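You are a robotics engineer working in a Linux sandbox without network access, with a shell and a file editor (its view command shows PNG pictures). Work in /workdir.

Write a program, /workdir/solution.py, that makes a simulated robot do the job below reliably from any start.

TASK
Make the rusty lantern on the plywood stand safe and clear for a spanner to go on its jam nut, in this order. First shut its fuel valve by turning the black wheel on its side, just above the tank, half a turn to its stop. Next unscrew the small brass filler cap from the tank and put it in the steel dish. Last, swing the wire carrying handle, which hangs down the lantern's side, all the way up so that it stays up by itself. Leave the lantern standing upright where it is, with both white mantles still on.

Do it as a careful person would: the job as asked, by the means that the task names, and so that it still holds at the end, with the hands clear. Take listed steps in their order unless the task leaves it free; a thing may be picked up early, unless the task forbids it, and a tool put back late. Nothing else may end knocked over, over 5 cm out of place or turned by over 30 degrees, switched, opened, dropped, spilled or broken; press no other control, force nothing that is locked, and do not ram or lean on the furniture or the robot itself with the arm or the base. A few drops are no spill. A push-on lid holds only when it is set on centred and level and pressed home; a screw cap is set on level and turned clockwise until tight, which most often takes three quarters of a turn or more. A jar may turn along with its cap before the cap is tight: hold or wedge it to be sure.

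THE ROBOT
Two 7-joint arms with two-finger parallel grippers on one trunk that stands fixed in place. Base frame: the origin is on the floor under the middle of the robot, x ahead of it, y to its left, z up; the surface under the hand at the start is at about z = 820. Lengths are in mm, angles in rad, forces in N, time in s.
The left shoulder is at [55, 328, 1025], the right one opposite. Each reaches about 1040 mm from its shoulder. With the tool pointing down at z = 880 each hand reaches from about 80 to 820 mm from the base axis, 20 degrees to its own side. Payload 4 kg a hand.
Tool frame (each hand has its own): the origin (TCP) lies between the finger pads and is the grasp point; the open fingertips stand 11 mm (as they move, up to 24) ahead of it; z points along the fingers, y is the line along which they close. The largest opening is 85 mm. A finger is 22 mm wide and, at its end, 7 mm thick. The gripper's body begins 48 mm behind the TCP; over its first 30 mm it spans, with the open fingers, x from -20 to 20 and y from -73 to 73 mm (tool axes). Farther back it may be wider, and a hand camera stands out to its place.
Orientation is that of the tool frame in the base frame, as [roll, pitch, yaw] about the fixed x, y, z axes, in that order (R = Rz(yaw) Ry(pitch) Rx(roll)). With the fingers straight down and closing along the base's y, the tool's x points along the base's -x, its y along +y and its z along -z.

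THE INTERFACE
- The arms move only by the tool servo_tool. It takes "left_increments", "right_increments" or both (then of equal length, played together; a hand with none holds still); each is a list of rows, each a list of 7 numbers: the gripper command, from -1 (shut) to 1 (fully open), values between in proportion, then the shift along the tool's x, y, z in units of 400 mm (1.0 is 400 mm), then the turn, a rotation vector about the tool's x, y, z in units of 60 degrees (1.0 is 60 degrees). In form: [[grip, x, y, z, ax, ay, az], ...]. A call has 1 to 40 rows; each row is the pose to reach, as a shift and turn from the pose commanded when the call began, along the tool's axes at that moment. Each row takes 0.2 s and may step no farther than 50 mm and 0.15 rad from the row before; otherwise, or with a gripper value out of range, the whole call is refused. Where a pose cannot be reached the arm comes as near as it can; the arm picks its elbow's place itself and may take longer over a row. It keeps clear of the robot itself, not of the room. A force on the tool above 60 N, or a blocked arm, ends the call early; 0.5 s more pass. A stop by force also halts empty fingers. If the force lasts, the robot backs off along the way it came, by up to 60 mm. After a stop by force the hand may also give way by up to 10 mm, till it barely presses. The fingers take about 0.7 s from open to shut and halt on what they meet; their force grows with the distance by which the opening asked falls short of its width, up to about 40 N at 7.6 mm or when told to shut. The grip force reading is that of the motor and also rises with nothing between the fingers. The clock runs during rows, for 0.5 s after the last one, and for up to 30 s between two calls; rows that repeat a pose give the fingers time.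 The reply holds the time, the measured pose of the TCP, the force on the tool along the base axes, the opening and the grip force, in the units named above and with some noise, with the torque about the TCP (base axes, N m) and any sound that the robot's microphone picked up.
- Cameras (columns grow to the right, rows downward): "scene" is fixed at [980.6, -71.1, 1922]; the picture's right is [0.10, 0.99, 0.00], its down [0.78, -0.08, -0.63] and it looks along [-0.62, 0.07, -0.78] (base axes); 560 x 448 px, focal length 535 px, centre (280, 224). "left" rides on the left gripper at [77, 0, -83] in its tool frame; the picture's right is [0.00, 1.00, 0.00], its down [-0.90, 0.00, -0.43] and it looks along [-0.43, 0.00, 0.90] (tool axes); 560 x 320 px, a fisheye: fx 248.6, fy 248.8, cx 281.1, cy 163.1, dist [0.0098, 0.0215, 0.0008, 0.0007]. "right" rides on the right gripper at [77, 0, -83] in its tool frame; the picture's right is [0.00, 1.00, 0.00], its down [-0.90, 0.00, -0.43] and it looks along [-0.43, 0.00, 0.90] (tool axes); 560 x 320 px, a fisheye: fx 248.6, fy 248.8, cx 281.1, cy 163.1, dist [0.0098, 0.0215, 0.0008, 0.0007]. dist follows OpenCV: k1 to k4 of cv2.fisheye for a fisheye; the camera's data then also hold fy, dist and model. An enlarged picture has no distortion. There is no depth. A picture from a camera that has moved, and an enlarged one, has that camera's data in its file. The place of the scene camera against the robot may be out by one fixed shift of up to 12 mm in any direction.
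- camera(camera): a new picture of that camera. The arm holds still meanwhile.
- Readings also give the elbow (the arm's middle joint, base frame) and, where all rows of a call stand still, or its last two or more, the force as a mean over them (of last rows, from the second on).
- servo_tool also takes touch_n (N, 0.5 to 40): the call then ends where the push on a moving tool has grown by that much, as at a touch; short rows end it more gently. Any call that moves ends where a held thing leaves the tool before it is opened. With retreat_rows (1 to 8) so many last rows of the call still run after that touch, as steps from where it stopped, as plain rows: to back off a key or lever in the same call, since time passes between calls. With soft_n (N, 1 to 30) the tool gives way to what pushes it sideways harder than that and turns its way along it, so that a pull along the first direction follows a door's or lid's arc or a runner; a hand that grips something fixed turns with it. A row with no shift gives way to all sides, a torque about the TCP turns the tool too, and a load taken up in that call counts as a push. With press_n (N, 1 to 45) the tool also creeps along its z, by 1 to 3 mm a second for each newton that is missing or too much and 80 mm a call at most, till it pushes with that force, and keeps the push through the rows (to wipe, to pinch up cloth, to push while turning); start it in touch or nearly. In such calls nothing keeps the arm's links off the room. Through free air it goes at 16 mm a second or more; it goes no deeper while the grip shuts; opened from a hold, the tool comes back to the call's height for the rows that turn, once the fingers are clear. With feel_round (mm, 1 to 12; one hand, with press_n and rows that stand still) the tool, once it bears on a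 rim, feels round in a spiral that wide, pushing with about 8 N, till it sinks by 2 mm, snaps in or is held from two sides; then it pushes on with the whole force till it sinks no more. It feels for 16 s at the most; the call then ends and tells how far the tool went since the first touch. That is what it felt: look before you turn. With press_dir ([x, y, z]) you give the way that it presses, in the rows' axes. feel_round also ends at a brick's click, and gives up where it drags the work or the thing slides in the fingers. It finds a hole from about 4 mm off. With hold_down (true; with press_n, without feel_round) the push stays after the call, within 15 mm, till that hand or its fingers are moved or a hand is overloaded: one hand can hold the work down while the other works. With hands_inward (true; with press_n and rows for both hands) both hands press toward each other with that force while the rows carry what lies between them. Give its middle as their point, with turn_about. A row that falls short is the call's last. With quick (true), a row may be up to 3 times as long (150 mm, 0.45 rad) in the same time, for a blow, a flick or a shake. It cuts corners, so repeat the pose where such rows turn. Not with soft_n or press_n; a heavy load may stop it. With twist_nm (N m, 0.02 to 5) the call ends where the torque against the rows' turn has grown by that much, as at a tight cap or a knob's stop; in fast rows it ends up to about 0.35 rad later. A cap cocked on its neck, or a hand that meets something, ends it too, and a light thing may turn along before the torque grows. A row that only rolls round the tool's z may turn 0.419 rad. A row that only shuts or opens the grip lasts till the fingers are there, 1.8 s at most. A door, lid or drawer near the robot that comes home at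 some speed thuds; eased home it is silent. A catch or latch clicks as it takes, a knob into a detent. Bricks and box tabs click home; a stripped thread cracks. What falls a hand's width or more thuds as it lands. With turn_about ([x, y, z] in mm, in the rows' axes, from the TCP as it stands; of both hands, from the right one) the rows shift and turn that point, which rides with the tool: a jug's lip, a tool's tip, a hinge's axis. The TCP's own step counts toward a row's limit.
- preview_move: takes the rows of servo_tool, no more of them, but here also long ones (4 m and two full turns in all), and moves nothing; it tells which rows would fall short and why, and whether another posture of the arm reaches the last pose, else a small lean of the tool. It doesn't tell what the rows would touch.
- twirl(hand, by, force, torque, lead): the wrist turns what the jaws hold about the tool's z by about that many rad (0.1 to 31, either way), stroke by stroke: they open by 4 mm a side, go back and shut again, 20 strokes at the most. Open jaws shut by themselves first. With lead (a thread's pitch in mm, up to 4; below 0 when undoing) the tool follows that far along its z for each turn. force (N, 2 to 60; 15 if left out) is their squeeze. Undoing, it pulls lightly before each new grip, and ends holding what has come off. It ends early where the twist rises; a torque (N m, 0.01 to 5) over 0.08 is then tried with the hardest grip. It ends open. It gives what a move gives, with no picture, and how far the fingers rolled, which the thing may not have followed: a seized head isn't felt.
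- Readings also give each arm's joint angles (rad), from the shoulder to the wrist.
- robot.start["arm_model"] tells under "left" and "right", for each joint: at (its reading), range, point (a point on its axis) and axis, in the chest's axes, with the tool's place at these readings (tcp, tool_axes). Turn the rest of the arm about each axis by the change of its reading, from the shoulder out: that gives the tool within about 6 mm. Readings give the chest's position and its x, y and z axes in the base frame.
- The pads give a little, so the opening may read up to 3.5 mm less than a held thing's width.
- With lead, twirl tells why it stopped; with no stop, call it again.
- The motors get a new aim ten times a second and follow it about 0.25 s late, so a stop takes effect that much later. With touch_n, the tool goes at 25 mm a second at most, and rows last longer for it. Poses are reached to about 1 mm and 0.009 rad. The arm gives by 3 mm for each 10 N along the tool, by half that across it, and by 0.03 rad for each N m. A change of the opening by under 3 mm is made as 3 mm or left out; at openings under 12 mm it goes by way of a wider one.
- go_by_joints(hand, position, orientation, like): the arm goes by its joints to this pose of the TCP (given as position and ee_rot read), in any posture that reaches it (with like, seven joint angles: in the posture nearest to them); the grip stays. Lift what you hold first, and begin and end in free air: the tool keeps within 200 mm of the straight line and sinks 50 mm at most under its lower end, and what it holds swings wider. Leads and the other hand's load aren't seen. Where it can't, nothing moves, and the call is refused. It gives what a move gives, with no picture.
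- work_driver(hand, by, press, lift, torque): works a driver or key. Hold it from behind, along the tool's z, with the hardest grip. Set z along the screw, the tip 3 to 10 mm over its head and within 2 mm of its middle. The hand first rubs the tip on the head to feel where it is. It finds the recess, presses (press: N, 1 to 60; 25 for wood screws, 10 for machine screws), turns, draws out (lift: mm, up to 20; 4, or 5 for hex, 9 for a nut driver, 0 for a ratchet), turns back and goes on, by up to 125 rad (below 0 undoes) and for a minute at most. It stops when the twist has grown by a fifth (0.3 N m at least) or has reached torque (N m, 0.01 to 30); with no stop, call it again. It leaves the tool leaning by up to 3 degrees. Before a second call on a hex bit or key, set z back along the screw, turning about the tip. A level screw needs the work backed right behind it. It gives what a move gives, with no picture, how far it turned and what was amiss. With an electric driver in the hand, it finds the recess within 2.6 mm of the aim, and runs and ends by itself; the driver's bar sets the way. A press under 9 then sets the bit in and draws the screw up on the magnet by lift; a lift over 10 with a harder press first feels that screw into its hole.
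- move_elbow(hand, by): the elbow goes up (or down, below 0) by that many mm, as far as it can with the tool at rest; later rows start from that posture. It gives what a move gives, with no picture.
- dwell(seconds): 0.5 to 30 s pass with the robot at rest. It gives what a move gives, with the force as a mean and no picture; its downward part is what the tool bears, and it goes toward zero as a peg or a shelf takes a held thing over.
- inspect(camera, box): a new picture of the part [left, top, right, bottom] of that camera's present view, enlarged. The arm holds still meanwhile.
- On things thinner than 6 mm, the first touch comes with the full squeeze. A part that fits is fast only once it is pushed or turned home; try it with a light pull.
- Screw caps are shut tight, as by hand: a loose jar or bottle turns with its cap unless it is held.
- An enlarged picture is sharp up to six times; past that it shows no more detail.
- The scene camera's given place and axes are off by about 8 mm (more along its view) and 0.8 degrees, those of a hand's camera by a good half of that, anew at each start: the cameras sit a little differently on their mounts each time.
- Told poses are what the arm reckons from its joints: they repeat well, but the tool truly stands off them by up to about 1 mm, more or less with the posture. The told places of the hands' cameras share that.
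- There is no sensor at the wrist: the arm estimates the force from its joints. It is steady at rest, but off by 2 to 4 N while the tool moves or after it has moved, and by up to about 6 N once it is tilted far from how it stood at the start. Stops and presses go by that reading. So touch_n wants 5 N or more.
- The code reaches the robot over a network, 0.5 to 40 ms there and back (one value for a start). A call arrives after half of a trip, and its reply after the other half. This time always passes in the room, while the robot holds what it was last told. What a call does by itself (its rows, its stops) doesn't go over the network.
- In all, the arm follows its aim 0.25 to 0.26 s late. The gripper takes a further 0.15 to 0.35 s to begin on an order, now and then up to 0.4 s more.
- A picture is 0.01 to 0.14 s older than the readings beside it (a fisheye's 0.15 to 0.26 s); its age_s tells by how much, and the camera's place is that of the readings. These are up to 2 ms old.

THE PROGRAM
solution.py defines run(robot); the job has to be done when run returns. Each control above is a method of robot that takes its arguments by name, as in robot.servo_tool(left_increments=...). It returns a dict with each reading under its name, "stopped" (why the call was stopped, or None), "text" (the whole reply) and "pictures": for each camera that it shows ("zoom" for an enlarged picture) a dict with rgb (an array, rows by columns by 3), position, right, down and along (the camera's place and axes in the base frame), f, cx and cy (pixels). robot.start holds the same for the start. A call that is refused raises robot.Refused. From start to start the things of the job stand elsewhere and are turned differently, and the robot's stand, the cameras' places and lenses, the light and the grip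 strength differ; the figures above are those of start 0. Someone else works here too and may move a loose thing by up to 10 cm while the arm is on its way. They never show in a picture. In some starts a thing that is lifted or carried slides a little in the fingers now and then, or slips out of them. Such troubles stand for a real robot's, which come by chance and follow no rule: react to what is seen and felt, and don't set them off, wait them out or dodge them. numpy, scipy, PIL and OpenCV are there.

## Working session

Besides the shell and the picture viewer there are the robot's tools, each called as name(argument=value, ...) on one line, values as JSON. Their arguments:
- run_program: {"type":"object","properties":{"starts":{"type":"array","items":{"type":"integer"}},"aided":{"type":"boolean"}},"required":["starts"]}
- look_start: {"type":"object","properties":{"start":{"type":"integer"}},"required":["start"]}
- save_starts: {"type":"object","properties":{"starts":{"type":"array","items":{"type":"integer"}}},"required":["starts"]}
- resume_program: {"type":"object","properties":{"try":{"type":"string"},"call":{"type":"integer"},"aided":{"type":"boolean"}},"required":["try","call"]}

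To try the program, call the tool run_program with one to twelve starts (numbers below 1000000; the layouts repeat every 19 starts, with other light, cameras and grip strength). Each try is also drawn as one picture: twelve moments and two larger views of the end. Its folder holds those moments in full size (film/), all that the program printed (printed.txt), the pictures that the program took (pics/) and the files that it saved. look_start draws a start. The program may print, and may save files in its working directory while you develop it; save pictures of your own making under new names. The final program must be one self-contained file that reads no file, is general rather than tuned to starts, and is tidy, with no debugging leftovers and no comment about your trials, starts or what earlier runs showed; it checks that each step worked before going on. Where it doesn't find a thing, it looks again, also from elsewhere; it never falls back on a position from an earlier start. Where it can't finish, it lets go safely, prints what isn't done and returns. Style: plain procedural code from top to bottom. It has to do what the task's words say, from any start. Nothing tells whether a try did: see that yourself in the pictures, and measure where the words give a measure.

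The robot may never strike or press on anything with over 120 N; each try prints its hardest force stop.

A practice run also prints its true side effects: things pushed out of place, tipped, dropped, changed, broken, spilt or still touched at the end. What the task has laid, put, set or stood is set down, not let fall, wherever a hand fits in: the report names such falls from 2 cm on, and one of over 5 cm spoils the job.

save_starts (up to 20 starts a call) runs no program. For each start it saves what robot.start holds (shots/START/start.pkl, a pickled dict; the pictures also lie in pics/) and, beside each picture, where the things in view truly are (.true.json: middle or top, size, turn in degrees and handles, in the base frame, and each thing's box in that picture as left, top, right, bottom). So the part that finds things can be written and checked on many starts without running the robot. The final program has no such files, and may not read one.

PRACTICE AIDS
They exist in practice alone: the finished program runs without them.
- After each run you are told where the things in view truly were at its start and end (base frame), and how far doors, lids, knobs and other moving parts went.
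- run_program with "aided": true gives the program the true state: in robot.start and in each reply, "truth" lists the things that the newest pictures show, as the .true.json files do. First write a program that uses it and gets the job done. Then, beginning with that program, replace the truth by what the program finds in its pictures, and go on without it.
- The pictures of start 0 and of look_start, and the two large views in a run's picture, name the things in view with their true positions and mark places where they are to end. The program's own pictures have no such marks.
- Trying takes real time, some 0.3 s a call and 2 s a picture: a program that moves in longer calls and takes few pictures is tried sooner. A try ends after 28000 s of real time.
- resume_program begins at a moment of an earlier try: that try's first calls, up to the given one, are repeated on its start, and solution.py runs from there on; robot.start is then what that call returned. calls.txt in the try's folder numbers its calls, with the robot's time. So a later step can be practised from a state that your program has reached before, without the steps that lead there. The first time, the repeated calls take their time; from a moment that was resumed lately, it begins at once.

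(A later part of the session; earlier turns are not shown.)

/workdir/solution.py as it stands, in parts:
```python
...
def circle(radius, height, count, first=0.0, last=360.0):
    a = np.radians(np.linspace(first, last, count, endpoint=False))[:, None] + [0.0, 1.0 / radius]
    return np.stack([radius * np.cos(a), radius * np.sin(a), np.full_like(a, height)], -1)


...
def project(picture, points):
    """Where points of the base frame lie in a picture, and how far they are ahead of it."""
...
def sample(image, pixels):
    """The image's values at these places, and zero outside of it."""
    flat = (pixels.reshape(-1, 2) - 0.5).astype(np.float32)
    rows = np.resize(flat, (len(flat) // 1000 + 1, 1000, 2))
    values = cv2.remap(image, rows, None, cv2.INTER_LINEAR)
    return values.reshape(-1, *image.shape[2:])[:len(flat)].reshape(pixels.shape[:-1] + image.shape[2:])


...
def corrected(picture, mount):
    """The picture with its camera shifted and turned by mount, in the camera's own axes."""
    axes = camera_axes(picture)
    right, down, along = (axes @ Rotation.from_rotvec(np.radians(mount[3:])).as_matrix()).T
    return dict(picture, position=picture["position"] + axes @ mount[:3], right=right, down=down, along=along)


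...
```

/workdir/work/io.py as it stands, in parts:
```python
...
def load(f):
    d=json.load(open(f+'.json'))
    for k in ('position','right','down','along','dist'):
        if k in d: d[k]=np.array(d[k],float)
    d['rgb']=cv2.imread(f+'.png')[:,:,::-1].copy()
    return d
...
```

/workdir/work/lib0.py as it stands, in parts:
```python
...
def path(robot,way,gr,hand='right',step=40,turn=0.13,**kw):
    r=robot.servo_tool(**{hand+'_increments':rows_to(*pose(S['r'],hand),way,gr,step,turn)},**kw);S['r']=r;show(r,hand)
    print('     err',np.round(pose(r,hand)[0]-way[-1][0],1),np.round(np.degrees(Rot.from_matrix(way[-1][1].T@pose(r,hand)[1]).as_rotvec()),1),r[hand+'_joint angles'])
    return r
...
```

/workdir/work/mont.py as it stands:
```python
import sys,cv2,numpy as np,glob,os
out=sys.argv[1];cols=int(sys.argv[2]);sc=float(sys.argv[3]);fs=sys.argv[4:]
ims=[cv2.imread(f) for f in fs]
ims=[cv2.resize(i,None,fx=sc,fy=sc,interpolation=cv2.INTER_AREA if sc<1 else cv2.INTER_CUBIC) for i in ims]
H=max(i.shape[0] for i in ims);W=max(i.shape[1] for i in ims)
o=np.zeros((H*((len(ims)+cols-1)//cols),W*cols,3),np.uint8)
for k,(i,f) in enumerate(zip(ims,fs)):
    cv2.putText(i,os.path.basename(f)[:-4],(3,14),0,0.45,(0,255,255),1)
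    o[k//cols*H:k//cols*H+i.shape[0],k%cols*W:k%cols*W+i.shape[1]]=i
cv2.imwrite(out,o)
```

run_program(starts=[6,7,8], aided=true)

```text
start 6: the program ran to its end; ended at 324 s after 214 calls; force stops 0; side effects: none; picture: runs/020_start6/film.png
truly, at the start (base frame, mm): fuel valve wheel middle [604.0, 124.0, 989.0], turned to 180.0 degrees (shut 0.0, open 180.0); pressure lantern middle [590.0, 200.0, 1052.0], turned -90.0 degrees; parts dish top [243.0, -79.0, 834.0], turned 46.0 degrees; lantern bail middle [620.0, 158.0, 1003.0], turned to -0.0 degrees (shut 0.0, open 160.0); filler cap middle [513.0, 197.0, 968.0], turned -90.0 degrees; lantern mantle middle [601.0, 224.0, 1089.0], turned -90.0 degrees; looped generator tube middle [580.0, 196.0, 1069.0], turned -90.0 degrees; lantern mantle middle [601.0, 181.0, 1088.0], turned -90.0 degrees; generator jam nut middle [592.0, 194.0, 1023.0], turned to 0.0 degrees (shut 0.0, open 1440.0); pump plunger middle [480.0, -200.0, 830.0], slid to 0.0 (shut 0.0, open 90.0); lighter trigger middle [524.0, -209.0, 829.0], slid to -0.0 (shut 0.0, open 9.0); wire brush middle [400.0, -520.0, 840.0], turned -82.0 degrees; long gas lighter middle [536.0, -233.0, 829.0], turned -90.0 degrees; brass hand pump middle [480.0, -130.0, 830.0], turned 90.0 degrees; plywood work stand middle [600.0, 181.0, 852.0], turned -84.0 degrees; hard foam pad middle [630.0, 422.0, 840.0], turned -90.0 degrees
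truly, at the end (base frame, mm): fuel valve wheel middle [608.0, 125.0, 989.0], turned to 0.0 degrees (shut 0.0, open 180.0); pressure lantern middle [589.0, 200.0, 1052.0], turned -87.0 degrees; parts dish top [243.0, -79.0, 834.0], turned 46.0 degrees; lantern bail middle [622.0, 160.0, 1003.0], turned to -0.0 degrees (shut 0.0, open 160.0); filler cap middle [238.0, -92.0, 843.0], turned 156.0 degrees; steel parts dish middle [243.0, -79.0, 841.0], turned 46.0 degrees; pump plunger middle [480.0, -200.0, 830.0], slid to 0.0 (shut 0.0, open 90.0); brass hand pump middle [480.0, -130.0, 830.0], turned 90.0 degrees; lighter trigger middle [524.0, -209.0, 829.0], slid to -0.0 (shut 0.0, open 9.0); long gas lighter middle [536.0, -233.0, 829.0], turned -90.0 degrees; wire brush middle [400.0, -520.0, 840.0], turned -82.0 degrees
truly, parts that move: fuel valve wheel turns from 0 (shut) to 180 (open) degrees: 180 at the start, -0 to 180 on the way, 0 at the end; lantern bail turns from 0 (shut) to 160 (open) degrees: -0 at the start, -0 to -0 on the way, -0 at the end; generator jam nut turns from 0 (shut) to 1440 (open) degrees: 0 at the start, 0 to 0 on the way, 0 at the end; pump plunger slides from 0 (shut) to 90 (open) mm: 0 at the start, 0 to 0 on the way, 0 at the end; lighter trigger slides from 0 (shut) to 9 (open) mm: -0 at the start, -0 to -0 on the way, -0 at the end; left mantle holder turns from 0 (shut) to 8 (open) degrees: 0 at the start, 0 to 0 on the way, 0 at the end; right mantle holder turns from 0 (shut) to 8 (open) degrees: -0 at the start, -0 to -0 on the way, 0 at the end; cable tie tail turns from 0 (shut) to -80 (open) degrees: -0 at the start, -0 to -0 on the way, -0 at the end
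58.0, 1003.0] -0.0  | lantern [590.0, 200.0, 1052.0] -89.0 
109 see_lantern -> True [0.57, 0.57, 0.57, 0.3, 0.33] [601.  198.9 885.3   0.7] m [ 1.9 -2.8 -4.1] 
print 4 0 cap [513.0, 195.0, 968.0] -89.0  | wheel [605.0, 123.0, 989.0] 0.0  | bail [621.0, 158.0, 1003.0] -0.0  | lantern [590.0, 200.0, 1052.0] -89.0 
114 see_lantern -> True [0.56, 0.56, 0.55, 0.25, 0.28] [601.  199.  885.3   0.7] m [ 1.9 -2.8 -4.1] 
print 5 0 cap [513.0, 195.0, 968.0] -89.0  | wheel [605.0, 123.0, 989.0] 0.0  | bail [621.0, 158.0, 1003.0] -0.0  | lantern [590.0, 200.0, 1052.0] -89.0 
122 see_lantern -> True [0.57, 0.57, 0.57, 0.32, 0.33] [601.1 199.  885.3   0.7] m [ 2.  -2.8 -4.1] 
print 6 -95 cap [513.0, 195.0, 968.0] -89.0  | wheel [605.0, 123.0, 989.0] 0.0  | bail [621.0, 158.0, 1003.0] -0.0  | lantern [590.0, 200.0, 1052.0] -89.0 
146 see_lantern -> True [0.58, 0.58, 0.58, 0.3, 0.34] [601.1 198.7 885.3   0.7] m [ 1.9 -2.7 -4.2] 
152 see_lantern -> True [0.51, 0.51, 0.51, 0.27, 0.31] [601.  198.6 885.3   0.7] m [ 1.9 -2.6 -4.4] 
158 see_lantern -> True [0.48, 0.48, 0.48, 0.19, 0.23] [601.  198.4 885.3   0.7] m [ 1.9 -2.5 -4.5] 
176 see_lantern -> True [0.48, 0.48, 0.48, 0.19, 0.22] [600.6 198.3 885.2   1.4] m [ 1.9 -2.4 -4.6] 
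270 cap_comes_off -> True (np.float32(0.8501503), np.float32(0.13519356)) cap [513.0, 193.0, 976.0] 127.0  | wheel [608.0, 125.0, 989.0] 0.0  | bail [622.0, 160.0, 1003.0] -0.0  | lantern [589.0, 200.0, 1052.0] -87.0 
278 see_dish -> [242. -80. 820.] ([0.64, 0.19, 0.16], [0.94, 0.89, 0.28]) 
282 see_dish -> [242. -80. 820.] ([0.37, 0.07, 0.07], [0.64, 0.61, 0.59]) 
   ! 288.7 servo_tool stopped in row 32 (right hand): the force on the tool changed by as much as was asked; the   [241.3 -80.  859.6] 22.1
289 feel_down -> True op 22.1 F [0.6, -0.7, 2.5] T [0.13, 0.06, 0.08] p [241.3 -80.  859.6] cap [241.0, -80.0, 848.0] 158.0 46 | wheel [608.0, 125.0, 989.0] 0.0  | bail [622.0, 160.0, 1003.0] -0.0  | lantern [589.0, 200.0, 1052.0] -87.0 
295 see_dish -> [242. -80. 820.] ([0.65, 0.19, 0.16], [0.83, 0.79, 0.76]) 
297 brass_sights -> 0  
297 cap_lies_in -> False  cap [238.0, -92.0, 843.0] 156.0  | wheel [608.0, 125.0, 989.0] 0.0  | bail [622.0, 160.0, 1003.0] -0.0  | lantern [589.0, 200.0, 1052.0] -87.0 
301 brass_sights -> 1  
304 brass_sights -> 1  
307 brass_sights -> 1  
310 brass_sights -> 0  
314 brass_sights -> 0  
317 brass_sights -> 0  
320 brass_sights -> 1  
Not done: put the cap in the dish, raise the handle (the fallen cap is not to be seen).

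start 7: the program ran to its end; ended at 298 s after 205 calls; force stops 0; side effects: none; picture: runs/020_start7/film.png
truly, at the start (base frame, mm): fuel valve wheel middle [654.0, 74.0, 989.0], turned to 180.0 degrees (shut 0.0, open 180.0); pressure lantern middle [640.0, 150.0, 1052.0], turned -90.0 degrees; parts dish top [321.0, -47.0, 834.0], turned 90.0 degrees; lantern bail middle [670.0, 108.0, 1003.0], turned to -0.0 degrees (shut 0.0, open 160.0); filler cap middle [563.0, 147.0, 968.0], turned -90.0 degrees; lantern mantle middle [651.0, 174.0, 1089.0], turned -90.0 degrees; looped generator tube middle [630.0, 146.0, 1069.0], turned -90.0 degrees; right mantle holder middle [651.0, 129.0, 1112.0], turned to -0.0 degrees (shut 0.0, open 8.0); generator jam nut middle [642.0, 144.0, 1023.0], turned to 0.0 degrees (shut 0.0, open 1440.0); lantern mantle middle [651.0, 131.0, 1088.0], turned -90.0 degrees; pump plunger middle [530.0, -250.0, 830.0], slid to 0.0 (shut 0.0, open 90.0); lighter trigger middle [574.0, -259.0, 829.0], slid to -0.0 (shut 0.0, open 9.0); brass hand pump middle [530.0, -180.0, 830.0], turned 90.0 degrees; long gas lighter middle [586.0, -283.0, 829.0], turned -90.0 degrees; wire brush middle [450.0, -570.0, 840.0], turned -82.0 degrees; hard foam pad middle [680.0, 372.0, 840.0], turned -90.0 degrees
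truly, at the end (base frame, mm): fuel valve wheel middle [658.0, 74.0, 989.0], turned to 5.5 degrees (shut 0.0, open 180.0); pressure lantern middle [642.0, 150.0, 1052.0], turned -89.0 degrees; parts dish top [321.0, -47.0, 834.0], turned 90.0 degrees; lantern bail middle [673.0, 109.0, 1003.0], turned to -0.0 degrees (shut 0.0, open 160.0); filler cap middle [316.0, -56.0, 843.0], turned 126.0 degrees; steel parts dish middle [321.0, -47.0, 841.0], turned 90.0 degrees; looped generator tube middle [632.0, 146.0, 1069.0], turned -89.0 degrees; lantern mantle middle [653.0, 131.0, 1088.0], turned -89.0 degrees; lantern mantle middle [653.0, 174.0, 1089.0], turned -89.0 degrees
truly, parts that move: fuel valve wheel turns from 0 (shut) to 180 (open) degrees: 180 at the start, 5.5 to 180 on the way, 5.5 at the end; lantern bail turns from 0 (shut) to 160 (open) degrees: -0 at the start, -0 to -0 on the way, -0 at the end; right mantle holder turns from 0 (shut) to 8 (open) degrees: -0 at the start, -0 to -0 on the way, 0 at the end; generator jam nut turns from 0 (shut) to 1440 (open) degrees: 0 at the start, 0 to 0 on the way, 0 at the end; pump plunger slides from 0 (shut) to 90 (open) mm: 0 at the start, 0 to 0 on the way, 0 at the end; lighter trigger slides from 0 (shut) to 9 (open) mm: -0 at the start, -0 to -0 on the way, -0 at the end; cable tie tail turns from 0 (shut) to -80 (open) degrees: -0 at the start, -0 to -0 on the way, -0 at the end; glue gun trigger turns from 0 (shut) to 16 (open) degrees: -0 at the start, -0 to -0 on the way, -0 at the end
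e_lantern -> True [0.56, 0.56, 0.56, 0.22, 0.21] [651.  151.3 885.3  -0.3] m [ 0.1 -0.1 -1.6] 
print 4 0 cap [564.0, 147.0, 968.0] -90.0  | wheel [654.0, 74.0, 989.0] 5.5  | bail [670.0, 108.0, 1003.0] -0.0  | lantern [641.0, 150.0, 1052.0] -90.0 
104 see_lantern -> True [0.55, 0.55, 0.55, 0.28, 0.26] [651.1 151.3 885.3  -0.3] m [ 0.2 -0.  -1.6] 
print 5 0 cap [564.0, 147.0, 968.0] -90.0  | wheel [654.0, 74.0, 989.0] 5.5  | bail [670.0, 108.0, 1003.0] -0.0  | lantern [641.0, 150.0, 1052.0] -90.0 
112 see_lantern -> True [0.58, 0.58, 0.58, 0.32, 0.32] [651.1 151.2 885.3  -0.3] m [ 0.2  0.  -1.6] 
print 6 -95 cap [564.0, 147.0, 968.0] -90.0  | wheel [654.0, 74.0, 989.0] 5.5  | bail [670.0, 108.0, 1003.0] -0.0  | lantern [641.0, 150.0, 1052.0] -90.0 
135 see_lantern -> True [0.55, 0.55, 0.55, 0.28, 0.3] [651.  150.4 885.3  -0.2] m [ 0.2  0.4 -2.2] 
140 see_lantern -> True [0.51, 0.51, 0.51, 0.27, 0.33] [651.  150.1 885.2  -0.2] m [ 0.2  0.6 -2.5] 
146 see_lantern -> True [0.49, 0.49, 0.49, 0.15, 0.2] [651.  149.9 885.2  -0.2] m [ 0.2  0.7 -2.7] 
164 see_lantern -> True [0.49, 0.49, 0.49, 0.2, 0.16] [651.5 149.8 885.2   0.6] m [ 0.2  0.7 -2.7] 
256 cap_comes_off -> True (np.float32(0.7389105), np.float32(0.047228005)) cap [565.0, 145.0, 979.0] 128.0  | wheel [658.0, 74.0, 989.0] 5.5  | bail [673.0, 109.0, 1003.0] -0.0  | lantern [642.0, 150.0, 1052.0] -89.0 
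263 see_dish -> [322. -48. 820.] ([0.69, 0.2, 0.2], [0.78, 0.65, 0.76]) 
266 see_dish -> [322. -48. 820.] ([0.38, 0.09, 0.07], [0.47, 0.53, 0.41]) 
   ! 273.3 servo_tool stopped in row 31 (right hand): the force on the tool changed by as much as was asked; the   [322.9 -48.4 859.7] 22.0
273 feel_down -> True op 22.0 F [-1.9, 0.3, 1.1] T [0.05, -0.23, -0.07] p [322.9 -48.4 859.7] cap [324.0, -47.0, 848.0] 130.0 45 | wheel [658.0, 74.0, 989.0] 5.5  | bail [673.0, 109.0, 1003.0] -0.0  | lantern [642.0, 150.0, 1052.0] -89.0 
280 see_dish -> [322. -48. 820.] ([0.66, 0.19, 0.19], [0.85, 0.27, 0.26]) 
282 brass_sights -> 0  
282 cap_lies_in -> False  cap [316.0, -56.0, 843.0] 126.0  | wheel [658.0, 74.0, 989.0] 5.5  | bail [673.0, 109.0, 1003.0] -0.0  | lantern [642.0, 150.0, 1052.0] -89.0 
286 brass_sights -> 1  
289 brass_sights -> 1  
292 brass_sights -> 1  
292 find_cap -> [529.6 223.6 836.8]  cap [316.0, -56.0, 843.0] 126.0  | wheel [658.0, 74.0, 989.0] 5.5  | bail [673.0, 109.0, 1003.0] -0.0  | lantern [642.0, 150.0, 1052.0] -89.0 
Not done: put the cap in the dish, raise the handle (the arm cannot reach).

start 8: the program ran to its end; ended at 356 s after 250 calls; force stops 0; side effects: none; picture: runs/020_start8/film.png
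truly, at the start (base frame, mm): fuel valve wheel middle [654.0, 124.0, 989.0], turned to 180.0 degrees (shut 0.0, open 180.0); pressure lantern middle [640.0, 200.0, 1052.0], turned -90.0 degrees; parts dish top [357.0, -257.0, 834.0], turned -119.0 degrees; lantern bail middle [670.0, 158.0, 1003.0], turned to -0.0 degrees (shut 0.0, open 160.0); filler cap middle [563.0, 197.0, 968.0], turned -90.0 degrees; lantern mantle middle [651.0, 224.0, 1089.0], turned -90.0 degrees; looped generator tube middle [630.0, 196.0, 1069.0], turned -90.0 degrees; steel parts dish middle [357.0, -257.0, 841.0], turned -119.0 degrees; right mantle holder middle [651.0, 179.0, 1112.0], turned to -0.0 degrees (shut 0.0, open 8.0); lantern mantle middle [651.0, 181.0, 1088.0], turned -90.0 degrees; generator jam nut middle [642.0, 194.0, 1023.0], turned to 0.0 degrees (shut 0.0, open 1440.0); pump plunger middle [530.0, -200.0, 830.0], slid to 0.0 (shut 0.0, open 90.0); wire brush middle [450.0, -520.0, 840.0], turned -82.0 degrees; lighter trigger middle [574.0, -209.0, 829.0], slid to -0.0 (shut 0.0, open 9.0); brass hand pump middle [530.0, -130.0, 830.0], turned 90.0 degrees; long gas lighter middle [586.0, -233.0, 829.0], turned -90.0 degrees
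truly, at the end (base frame, mm): fuel valve wheel middle [656.0, 127.0, 989.0], turned to 0.1 degrees (shut 0.0, open 180.0); pressure lantern middle [639.0, 203.0, 1052.0], turned -88.0 degrees; parts dish top [357.0, -257.0, 834.0], turned -119.0 degrees; lantern bail middle [671.0, 162.0, 1003.0], turned to -0.0 degrees (shut 0.0, open 160.0); filler cap middle [346.0, -270.0, 843.0], turned 121.0 degrees; wire brush middle [450.0, -520.0, 840.0], turned -82.0 degrees; steel parts dish middle [357.0, -257.0, 841.0], turned -119.0 degrees; pump plunger middle [530.0, -200.0, 830.0], slid to 0.0 (shut 0.0, open 90.0)
truly, parts that move: fuel valve wheel turns from 0 (shut) to 180 (open) degrees: 180 at the start, -0 to 180 on the way, 0.1 at the end; lantern bail turns from 0 (shut) to 160 (open) degrees: -0 at the start, -0 to -0 on the way, -0 at the end; right mantle holder turns from 0 (shut) to 8 (open) degrees: -0 at the start, -0 to -0 on the way, 0 at the end; generator jam nut turns from 0 (shut) to 1440 (open) degrees: 0 at the start, 0 to 0 on the way, 0 at the end; pump plunger slides from 0 (shut) to 90 (open) mm: 0 at the start, 0 to 0 on the way, 0 at the end; lighter trigger slides from 0 (shut) to 9 (open) mm: -0 at the start, -0 to -0 on the way, -0 at the end; cable tie tail turns from 0 (shut) to -80 (open) degrees: -0 at the start, -0 to -0 on the way, -0 at the end; stove case handle turns from 0 (shut) to 90 (open) degrees: -0 at the start, -0 to -0 on the way, -0 at the end
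| lantern [642.0, 201.0, 1052.0] -91.0 
140 see_lantern -> True [0.58, 0.58, 0.58, 0.3, 0.27] [652.4 201.  885.3  -1. ] m [-2.7 -3.7 -9.5] 
print 6 0 cap [565.0, 200.0, 968.0] -91.0  | wheel [655.0, 125.0, 989.0] 0.1  | bail [671.0, 159.0, 1003.0] -0.0  | lantern [642.0, 201.0, 1052.0] -91.0 
145 see_lantern -> True [0.59, 0.59, 0.59, 0.24, 0.27] [652.3 201.2 885.3  -1. ] m [-2.7 -3.7 -9.5] 
print 7 0 cap [565.0, 200.0, 968.0] -91.0  | wheel [655.0, 125.0, 989.0] 0.1  | bail [671.0, 159.0, 1003.0] -0.0  | lantern [642.0, 201.0, 1052.0] -91.0 
153 see_lantern -> True [0.57, 0.57, 0.57, 0.31, 0.31] [652.3 201.2 885.3  -1. ] m [-2.7 -3.6 -9.5] 
print 8 -95 cap [565.0, 200.0, 968.0] -91.0  | wheel [655.0, 125.0, 989.0] 0.1  | bail [671.0, 159.0, 1003.0] -0.0  | lantern [642.0, 201.0, 1052.0] -91.0 
177 see_lantern -> True [0.61, 0.61, 0.61, 0.31, 0.35] [652.3 200.7 885.3  -1. ] m [-2.8 -3.4 -9.7] 
182 see_lantern -> True [0.5, 0.5, 0.51, 0.26, 0.3] [652.3 200.  885.2  -1. ] m [ -2.8  -3.  -10.4] 
188 see_lantern -> True [0.48, 0.48, 0.48, 0.17, 0.2] [652.3 199.8 885.1  -1. ] m [ -2.9  -2.9 -10.6] 
207 see_lantern -> True [0.49, 0.49, 0.49, 0.19, 0.19] [651.6 200.7 885.1   0.5] m [ -2.9  -2.9 -10.7] 
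299 cap_comes_off -> True (np.float32(0.7901487), np.float32(0.06655741)) cap [563.0, 196.0, 977.0] 126.0  | wheel [656.0, 127.0, 989.0] 0.1  | bail [671.0, 162.0, 1003.0] -0.0  | lantern [639.0, 203.0, 1052.0] -88.0 
309 see_dish -> [ 358. -260.  820.] ([0.61, 0.17, 0.16], [0.93, 0.78, 0.9]) 
312 see_dish -> [ 358. -256.  820.] ([0.32, 0.08, 0.06], [0.57, 0.48, 0.6]) 
   ! 319.1 servo_tool stopped in row 33 (right hand): the force on the tool changed by as much as was asked; the   [ 357.5 -259.2  859.8] 21.9
319 feel_down -> True op 21.9 F [0.2, 0.3, 1.9] T [-0.04, 0.18, 0.04] p [ 357.5 -259.2  859.8] cap [356.0, -260.0, 848.0] 128.0 48 | wheel [656.0, 127.0, 989.0] 0.1  | bail [671.0, 162.0, 1003.0] -0.0  | lantern [639.0, 203.0, 1052.0] -88.0 
326 see_dish -> [ 358. -260.  820.] ([0.61, 0.2, 0.19], [0.82, 0.26, 0.27]) 
327 brass_sights -> 1  
327 cap_lies_in -> False  cap [346.0, -270.0, 843.0] 121.0  | wheel [656.0, 127.0, 989.0] 0.1  | bail [671.0, 162.0, 1003.0] -0.0  | lantern [639.0, 203.0, 1052.0] -88.0 
332 brass_sights -> 0  
334 brass_sights -> 0  
337 brass_sights -> 1  
340 brass_sights -> 0  
345 brass_sights -> 3  
348 brass_sights -> 0  
351 brass_sights -> 0  
Not done: put the cap in the dish, raise the handle (the fallen cap is not to be seen).
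```

```bash
cd /workdir && grep -E "turn_wheel|^print" runs/020_start7/printed.txt | cut -c1-200; ls runs/020_start7; for s in 6 7 8; do grep -n "camera" runs/020_start$s/calls.txt | tail -30 | tr '\n' ' ' | cut -c1-900; echo; done; python3 - <<'E'
import numpy as np, cv2, glob
rows=[]
for s in (6,7,8):
    fs=sorted(glob.glob(f'/workdir/runs/020_start{s}/**/print_*.npy',recursive=True))
    ims=[np.load(f) for f in fs]
    ims=[np.clip((i-np.percentile(i,1))/(np.percentile(i,99)-np.percentile(i,1))*255,0,255).astype(np.uint8) for i in ims]
    ims+= [np.zeros_like(ims[0])]*(9-len(ims))
    rows.append(np.hstack([cv2.resize(i,(180,180)) for i in ims]))
cv2.imwrite('/tmp/m.png',np.vstack(rows))
E
```

```text
print 0 0 cap [563.0, 147.0, 968.0] -90.0  | wheel [654.0, 74.0, 989.0] 180.0  | bail [670.0, 108.0, 1003.0] -0.0  | lantern [640.0, 150.0, 1052.0] -90.0 
print 1 85 cap [563.0, 147.0, 968.0] -90.0  | wheel [654.0, 74.0, 989.0] 180.0  | bail [670.0, 108.0, 1003.0] -0.0  | lantern [640.0, 150.0, 1052.0] -90.0 
print 2 -95 cap [563.0, 147.0, 968.0] -90.0  | wheel [654.0, 74.0, 989.0] 180.0  | bail [670.0, 108.0, 1003.0] -0.0  | lantern [640.0, 150.0, 1052.0] -90.0 
70 turn_wheel -> (172.50951604154614, True) op 26.0 F [-1.5, 1.2, 2.8] T [-0.59, -0.02, -0.11] p [654.3  52.  988.9] cap [564.0, 147.0, 969.0] -90.0  | wheel [654.0, 74.0, 989.0] 7.2  | bail [671.0, 1
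print 3 -95 cap [564.0, 147.0, 968.0] -90.0  | wheel [654.0, 74.0, 989.0] 7.1  | bail [670.0, 108.0, 1003.0] -0.0  | lantern [641.0, 150.0, 1052.0] -90.0 
91 turn_wheel -> (1.6195478551639724, True) op 26.0 F [-2.7, -1.2, 1.3] T [-0.18, 0.04, -0.48] p [654.9  52.3 989.5] cap [564.0, 147.0, 968.0] -90.0  | wheel [654.0, 74.0, 989.0] 5.5  | bail [670.0, 1
print 4 0 cap [564.0, 147.0, 968.0] -90.0  | wheel [654.0, 74.0, 989.0] 5.5  | bail [670.0, 108.0, 1003.0] -0.0  | lantern [641.0, 150.0, 1052.0] -90.0 
print 5 0 cap [564.0, 147.0, 968.0] -90.0  | wheel [654.0, 74.0, 989.0] 5.5  | bail [670.0, 108.0, 1003.0] -0.0  | lantern [641.0, 150.0, 1052.0] -90.0 
print 6 -95 cap [564.0, 147.0, 968.0] -90.0  | wheel [654.0, 74.0, 989.0] 5.5  | bail [670.0, 108.0, 1003.0] -0.0  | lantern [641.0, 150.0, 1052.0] -90.0 
calls.txt
film
film.png
pics
print_0.npy
print_1.npy
print_2.npy
print_3.npy
print_4.npy
print_5.npy
print_6.npy
printed.txt
solution.py
65:65 101.2 s camera 71:71 109.2 s camera 74:74 112.7 s camera 76:76 112.8 s camera 79:79 114.5 s camera 82:82 118.0 s camera 84:84 118.1 s camera 87:87 122.4 s camera 90:90 125.2 s camera 92:92 125.3 s camera 97:97 145.9 s camera 101:101 152.1 s camera 106:106 157.5 s camera 117:117 175.9 s camera 165:165 267.7 s camera 169:169 270.1 s camera 171:171 270.1 s camera 176:176 278.5 s camera 179:179 281.8 s camera 181:181 288.7 s camera 187:187 295.4 s camera 189:189 296.8 s camera 190:190 296.8 s camera 194:194 301.3 s camera 197:197 304.0 s camera 200:200 306.8 s camera 203:203 309.8 s camera 206:206 314.2 s camera 209:209 317.1 s camera 212:212 320.0 s camera 

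51:51 80.4 s camera 54:54 83.5 s camera 56:56 83.6 s camera 64:64 90.8 s camera 70:70 99.1 s camera 73:73 102.1 s camera 75:75 102.2 s camera 78:78 104.1 s camera 81:81 107.5 s camera 83:83 107.6 s camera 86:86 111.9 s camera 89:89 115.4 s camera 91:91 115.5 s camera 96:96 134.8 s camera 100:100 140.2 s camera 105:105 145.7 s camera 117:117 164.1 s camera 166:166 253.3 s camera 170:170 255.7 s camera 172:172 255.7 s camera 177:177 263.1 s camera 180:180 266.4 s camera 182:182 273.3 s camera 188:188 280.1 s camera 190:190 281.5 s camera 191:191 281.6 s camera 195:195 286.4 s camera 198:198 289.1 s camera 201:201 291.7 s camera 202:202 291.8 s camera 

99:99 131.3 s camera 105:105 139.8 s camera 108:108 143.3 s camera 110:110 143.3 s camera 113:113 145.1 s camera 116:116 148.3 s camera 118:118 148.4 s camera 121:121 152.8 s camera 124:124 156.4 s camera 126:126 156.5 s camera 131:131 176.6 s camera 135:135 182.4 s camera 140:140 188.1 s camera 152:152 206.7 s camera 201:201 296.9 s camera 205:205 299.3 s camera 207:207 299.4 s camera 212:212 308.7 s camera 215:215 312.0 s camera 217:217 319.1 s camera 223:223 325.9 s camera 225:225 327.3 s camera 226:226 327.4 s camera 230:230 331.5 s camera 233:233 334.3 s camera 236:236 337.3 s camera 239:239 340.2 s camera 242:242 345.0 s camera 245:245 348.3 s camera 248:248 351.3 s camera 
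```

View /tmp/m.png

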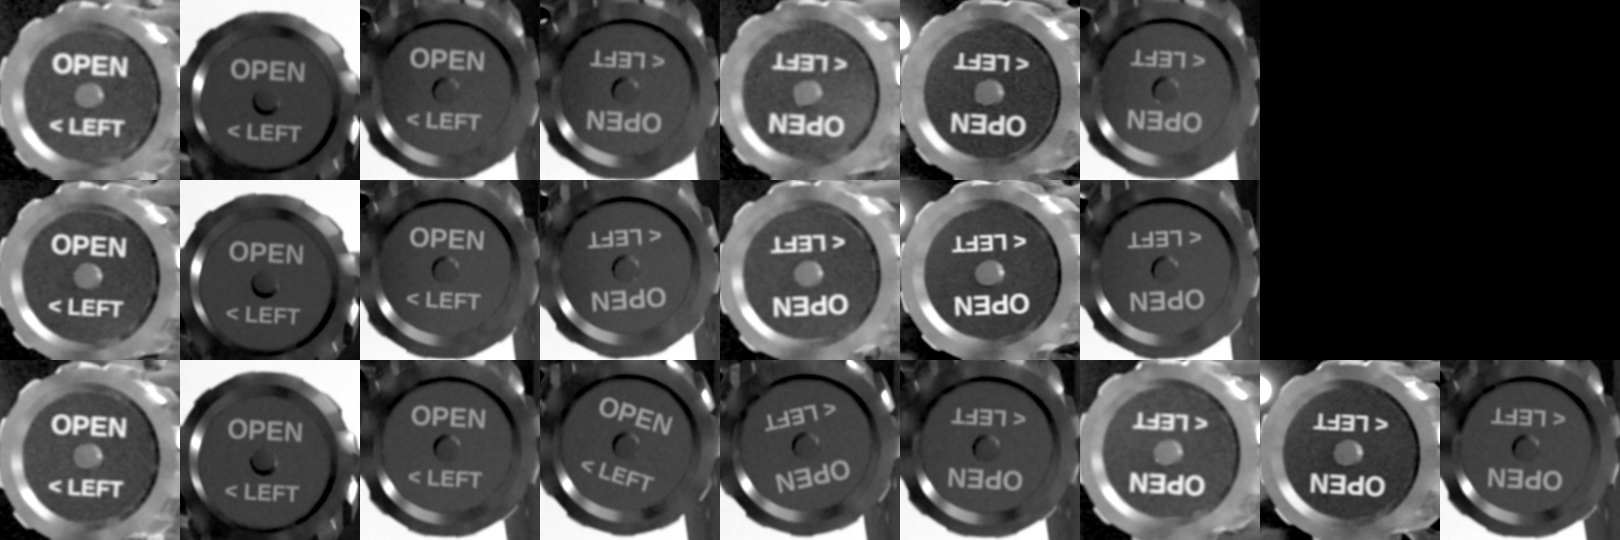

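```bash
cd /workdir && cat > /tmp/t.py <<'E'
import numpy as np, cv2, glob, re, time
def hp(p): return p-cv2.GaussianBlur(p,(0,0),8)
def turn_of(before, after):
    angles=np.arange(-20,340,0.5)
    scores=[cv2.matchTemplate(after[30:-30,30:-30], cv2.warpAffine(before, cv2.getRotationMatrix2D((120,120),-a,1),(241,241))[68:-68,68:-68], cv2.TM_CCOEFF_NORMED).max() for a in angles]
    scores=np.array(scores); k=scores.argmax()
    other=scores[np.abs((angles-angles[k]+180)%360-180)>20].max()
    return angles[k],round(float(scores[k]),2),round(float(other),2)
for s in (6,7,8):
    tr=[float(re.search(r'wheel \[.*?\] (\S+)',l).group(1)) for l in open(f'/workdir/runs/020_start{s}/printed.txt') if l.startswith('print')]
    ims=[hp(np.load(f'/workdir/runs/020_start{s}/print_{k}.npy')) for k in range(len(tr))]
    t=time.time()
    print([(180-tr[k],turn_of(ims[2],ims[k])) for k in range(len(tr))], time.time()-t)
E
python3 /tmp/t.py; python3 work/mont.py /tmp/m.png 2 1.5 runs/020_start6/pics/189_right.png runs/020_start7/pics/190_right.png runs/020_start8/pics/225_right.png runs/020_start7/pics/195_right.png  runs/020_start8/pics/242_right.png runs/020_start6/pics/197_right.png
```

```text
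[(0.0, (np.float64(0.0), 0.91, 0.35)), (0.0, (np.float64(0.0), 0.95, 0.37)), (0.0, (np.float64(0.0), 1.0, 0.34)), (180.0, (np.float64(180.0), 0.91, 0.29)), (180.0, (np.float64(180.0), 0.9, 0.31)), (180.0, (np.float64(180.0), 0.91, 0.29)), (180.0, (np.float64(180.0), 0.92, 0.28))] 11.21119236946106
[(0.0, (np.float64(0.0), 0.92, 0.37)), (0.0, (np.float64(0.0), 0.93, 0.36)), (0.0, (np.float64(0.0), 1.0, 0.32)), (172.9, (np.float64(173.0), 0.93, 0.25)), (174.5, (np.float64(174.5), 0.9, 0.28)), (174.5, (np.float64(174.5), 0.91, 0.29)), (174.5, (np.float64(174.5), 0.92, 0.26))] 10.484943866729736
[(0.0, (np.float64(-0.5), 0.91, 0.34)), (0.0, (np.float64(0.0), 0.92, 0.36)), (0.0, (np.float64(0.0), 1.0, 0.34)), (14.199999999999989, (np.float64(14.0), 0.97, 0.39)), (164.5, (np.float64(164.5), 0.9, 0.28)), (180.0, (np.float64(180.0), 0.91, 0.27)), (179.9, (np.float64(179.5), 0.89, 0.28)), (179.9, (np.float64(180.0), 0.89, 0.28)), (179.9, (np.float64(180.0), 0.91, 0.27))] 10.311670541763306[ WARN:0@0.011] global loadsave.cpp:275 findDecoder imread_('runs/020_start6/pics/189_right.png'): can't open/read file: check file path/integrity
[ WARN:0@0.011] global loadsave.cpp:275 findDecoder imread_('runs/020_start7/pics/190_right.png'): can't open/read file: check file path/integrity
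[ WARN:0@0.011] global loadsave.cpp:275 findDecoder imread_('runs/020_start8/pics/225_right.png'): can't open/read file: check file path/integrity
[ WARN:0@0.011] global loadsave.cpp:275 findDecoder imread_('runs/020_start7/pics/195_right.png'): can't open/read file: check file path/integrity
[ WARN:0@0.011] global loadsave.cpp:275 findDecoder imread_('runs/020_start8/pics/242_right.png'): can't open/read file: check file path/integrity
Traceback (most recent call last):
  File "/workdir/work/mont.py", line 4, in <module>
    ims=[cv2.resize(i,None,fx=sc,fy=sc,interpolation=cv2.INTER_AREA if sc<1 else cv2.INTER_CUBIC) for i in ims]
         ~~~~~~~~~~^^^^^^^^^^^^^^^^^^^^^^^^^^^^^^^^^^^^^^^^^^^^^^^^^^^^^^^^^^^^^^^^^^^^^^^^^^^^^^
cv2.error: OpenCV(4.12.0) /io/opencv/modules/imgproc/src/resize.cpp:4208: error: (-215:Assertion failed) !ssize.empty() in function 'resize'
```

View /tmp/m.png

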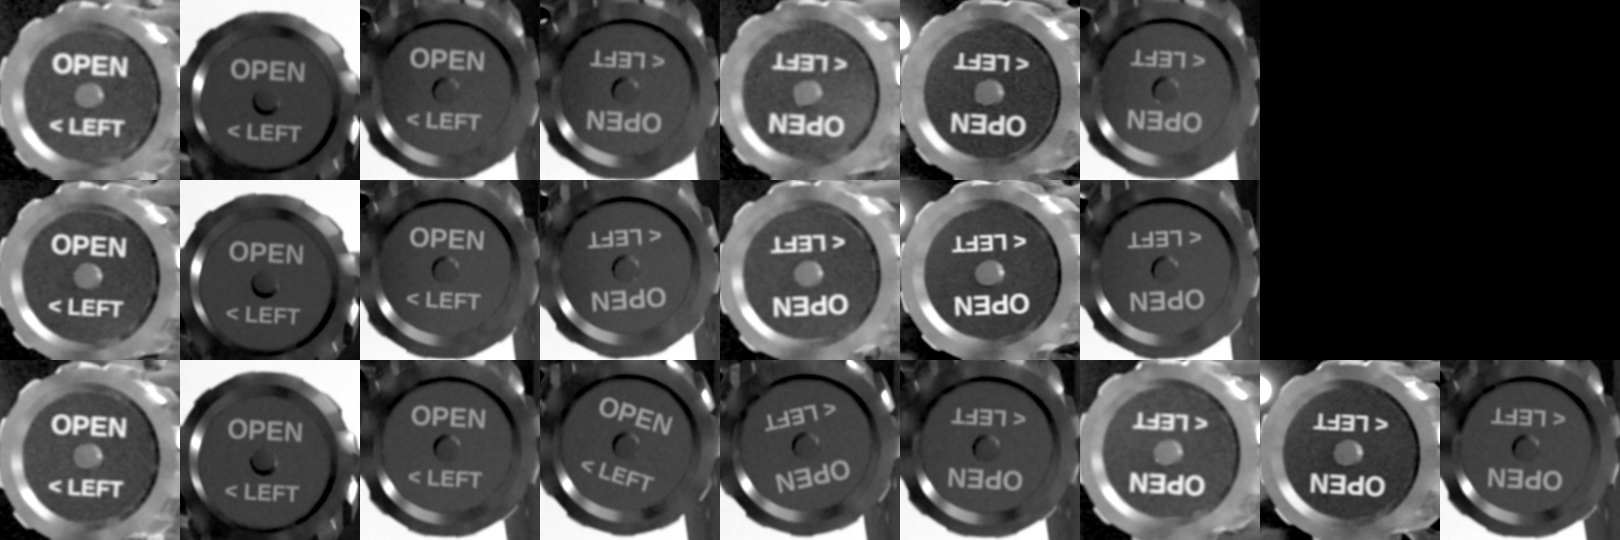

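```bash
cd /workdir && for s in 6 7 8; do ls runs/020_start$s/pics | grep right.png | tail -11 | tr '\n' ' '; echo; done; f6=($(ls runs/020_start6/pics/*right.png | tail -10)); f7=($(ls runs/020_start7/pics/*right.png | tail -7)); f8=($(ls runs/020_start8/pics/*right.png | tail -10)); python3 work/mont.py /tmp/m.png 2 1.5 ${f6[1]} ${f7[1]} ${f8[1]} ${f7[3]} ${f8[7]} ${f6[4]}
```

```text
208_right.png 214_right.png 216_right.png 217_right.png 221_right.png 225_right.png 228_right.png 231_right.png 234_right.png 237_right.png 240_right.png 
198_right.png 203_right.png 207_right.png 209_right.png 215_right.png 218_right.png 219_right.png 223_right.png 226_right.png 229_right.png 230_right.png 
247_right.png 253_right.png 255_right.png 256_right.png 261_right.png 264_right.png 267_right.png 270_right.png 273_right.png 277_right.png 280_right.png 
```

View /tmp/m.png

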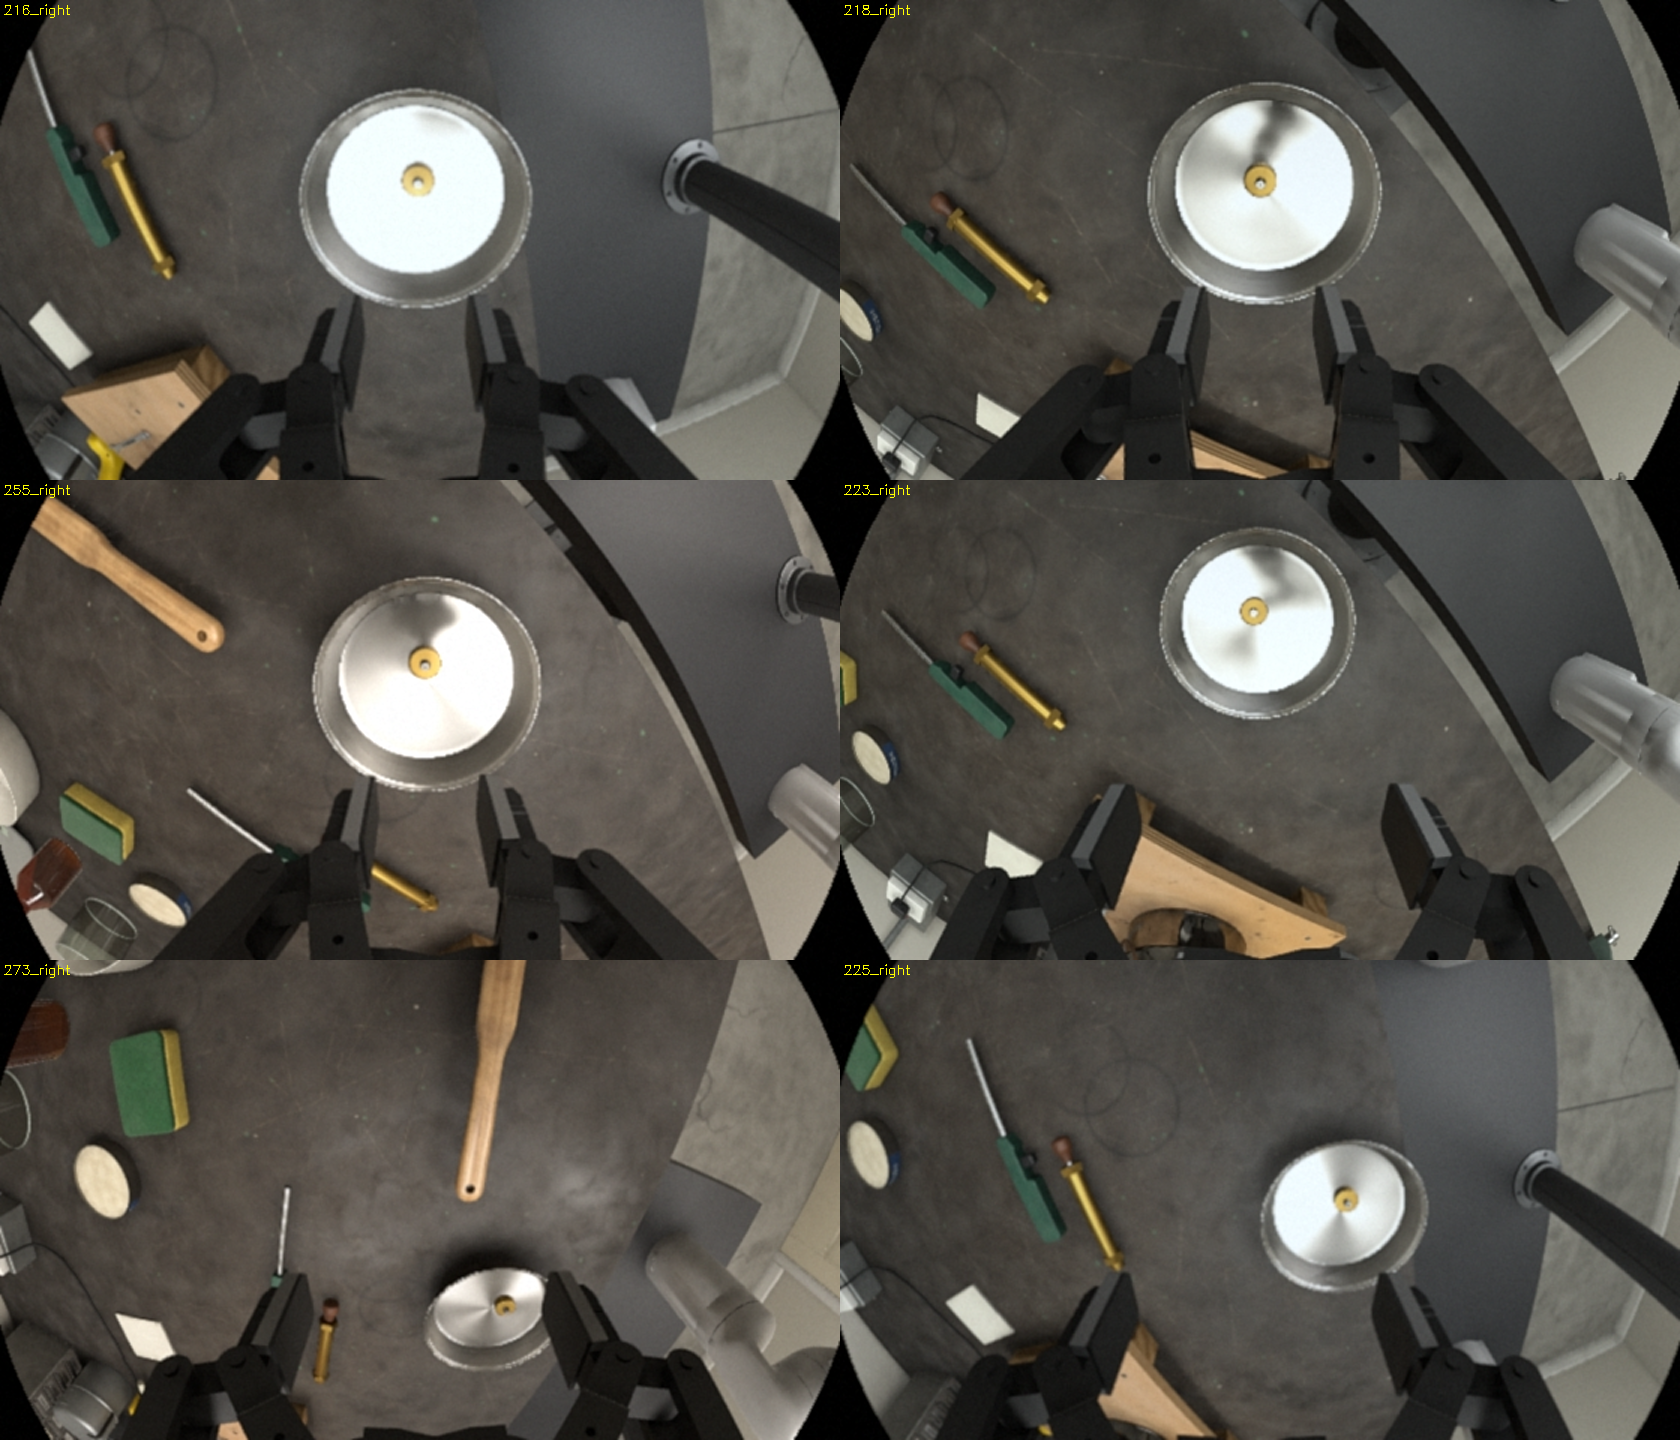

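```bash
cd /workdir && head -12 work/io.py; cat > /tmp/t.py <<'E'
import sys,glob,json,cv2,numpy as np
sys.path.insert(0,'/workdir')
import solution as S
def load(p):
    d=json.load(open(p[:-4]+'.json')); d['rgb']=cv2.imread(p)[...,::-1].copy()
    for k in('position','right','down','along'): d[k]=np.array(d[k],float)
    return d
caps={6:([238,-92,848],[1.9,-2.4,-4.6]),7:([316,-56,848],[.2,.7,-2.7]),8:([346,-270,848],[-2.9,-2.9,-10.7])}
for s,(c,m) in caps.items():
    n=10 if s!=7 else 7
    for f in sorted(glob.glob(f'/workdir/runs/020_start{s}/pics/*right.png'))[-n:]:
        p=S.corrected(load(f),np.r_[m,0,0,0]); ring=S.circle(7,0,16)[:,0]+c
        px,_=S.project(p,ring); col=np.median(S.sample(p['rgb'].astype(np.float32),px),0)
        r,g,b=col+1e-6
        img=cv2.GaussianBlur(p['rgb'].astype(np.float32),(0,0),1)+1
        R,G,B=img.transpose(2,0,1); sat=1-B/R; hue=(G-B)/(R-B+1e-3)
        w=(sat>.3)&(R>100)&(hue<.6)&(hue>.3)
        print(s,f[-13:-10],col.round(),'sat %.2f hue %.2f'%(1-b/r,(g-b)/(r-b)),'| wood', w.sum(), np.percentile(sat[w],[50,95]).round(2) if w.any() else '',np.percentile(hue[w],[50,95]).round(2) if w.any() else '')
E
python3 /tmp/t.py
```

```text
import json,cv2
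def load(f):
    d=json.load(open(f+'.json'))
    for k in ('position','right','down','along','dist'):
        if k in d: d[k]=np.array(d[k],float)
    d['rgb']=cv2.imread(f+'.png')[:,:,::-1].copy()
    return d
def ray(pic,u,v):
    return unit(pic['along']+pic['right']*(u-pic['cx'])/pic['f']+pic['down']*(v-pic['cy'])/pic['f'])
def tri(obs):
    A=np.zeros((3,3));b=np.zeros(3)
    for pic,u,v in obs:
6 214 [206. 191. 131.] sat 0.37 hue 0.79 | wood 3353 [0.4 0.4] [0.5 0.6]
6 216 [228. 212. 145.] sat 0.36 hue 0.80 | wood 3592 [0.4 0.4] [0.5 0.6]
6 217 [214. 200. 137.] sat 0.36 hue 0.81 | wood 3441 [0.4 0.4] [0.5 0.6]
6 221 [192. 168. 101.] sat 0.48 hue 0.74 | wood 4769 [0.4 0.5] [0.5 0.6]
6 225 [210. 187. 137.] sat 0.35 hue 0.69 | wood 2364 [0.4 0.5] [0.5 0.6]
6 228 [180. 160.  92.] sat 0.49 hue 0.78 | wood 4711 [0.4 0.5] [0.5 0.6]
6 231 [138. 114.  58.] sat 0.58 hue 0.70 | wood 10998 [0.4 0.5] [0.5 0.6]
6 234 [135. 126. 106.] sat 0.21 hue 0.71 | wood 2839 [0.4 0.4] [0.5 0.6]
6 237 [137. 133. 118.] sat 0.14 hue 0.79 | wood 2334 [0.4 0.5] [0.6 0.6]
6 240 [154. 146. 124.] sat 0.19 hue 0.76 | wood 2428 [0.4 0.5] [0.6 0.6]
7 215 [203. 173.  95.] sat 0.53 hue 0.72 | wood 1085 [0.4 0.5] [0.6 0.6]
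7 218 [201. 172.  93.] sat 0.54 hue 0.74 | wood 1070 [0.4 0.5] [0.6 0.6]
7 219 [209. 179.  97.] sat 0.53 hue 0.73 | wood 1113 [0.4 0.5] [0.6 0.6]
7 223 [214. 186. 106.] sat 0.50 hue 0.74 | wood 5861 [0.4 0.5] [0.6 0.6]
7 226 [247. 246. 178.] sat 0.28 hue 0.98 | wood 7213 [0.4 0.5] [0.6 0.6]
7 229 [195. 167.  93.] sat 0.53 hue 0.72 | wood 4422 [0.4 0.5] [0.6 0.6]
7 230 [191. 163.  91.] sat 0.53 hue 0.72 | wood 4339 [0.4 0.5] [0.6 0.6]
8 253 [237. 198. 114.] sat 0.52 hue 0.68 | wood 3348 [0.5 0.5] [0.5 0.6]
8 255 [244. 214. 123.] sat 0.50 hue 0.76 | wood 3437 [0.5 0.5] [0.5 0.6]
8 256 [237. 204. 116.] sat 0.51 hue 0.72 | wood 3389 [0.5 0.5] [0.5 0.6]
8 261 [253. 243. 166.] sat 0.34 hue 0.88 | wood 4637 [0.5 0.5] [0.5 0.5]
8 264 [254. 253. 202.] sat 0.21 hue 0.98 | wood 4283 [0.5 0.5] [0.5 0.5]
8 267 [252. 229. 152.] sat 0.40 hue 0.78 | wood 2003 [0.5 0.5] [0.5 0.5]
8 270 [189. 155.  83.] sat 0.56 hue 0.68 | wood 6374 [0.4 0.5] [0.5 0.5]
8 273 [174. 150. 118.] sat 0.32 hue 0.58 | wood 3639 [0.4 0.5] [0.5 0.5]
8 277 [152. 131. 100.] sat 0.35 hue 0.60 | wood 4481 [0.4 0.5] [0.5 0.5]
8 280 [208. 184. 124.] sat 0.40 hue 0.72 | wood 3819 [0.4 0.5] [0.5 0.5]
```

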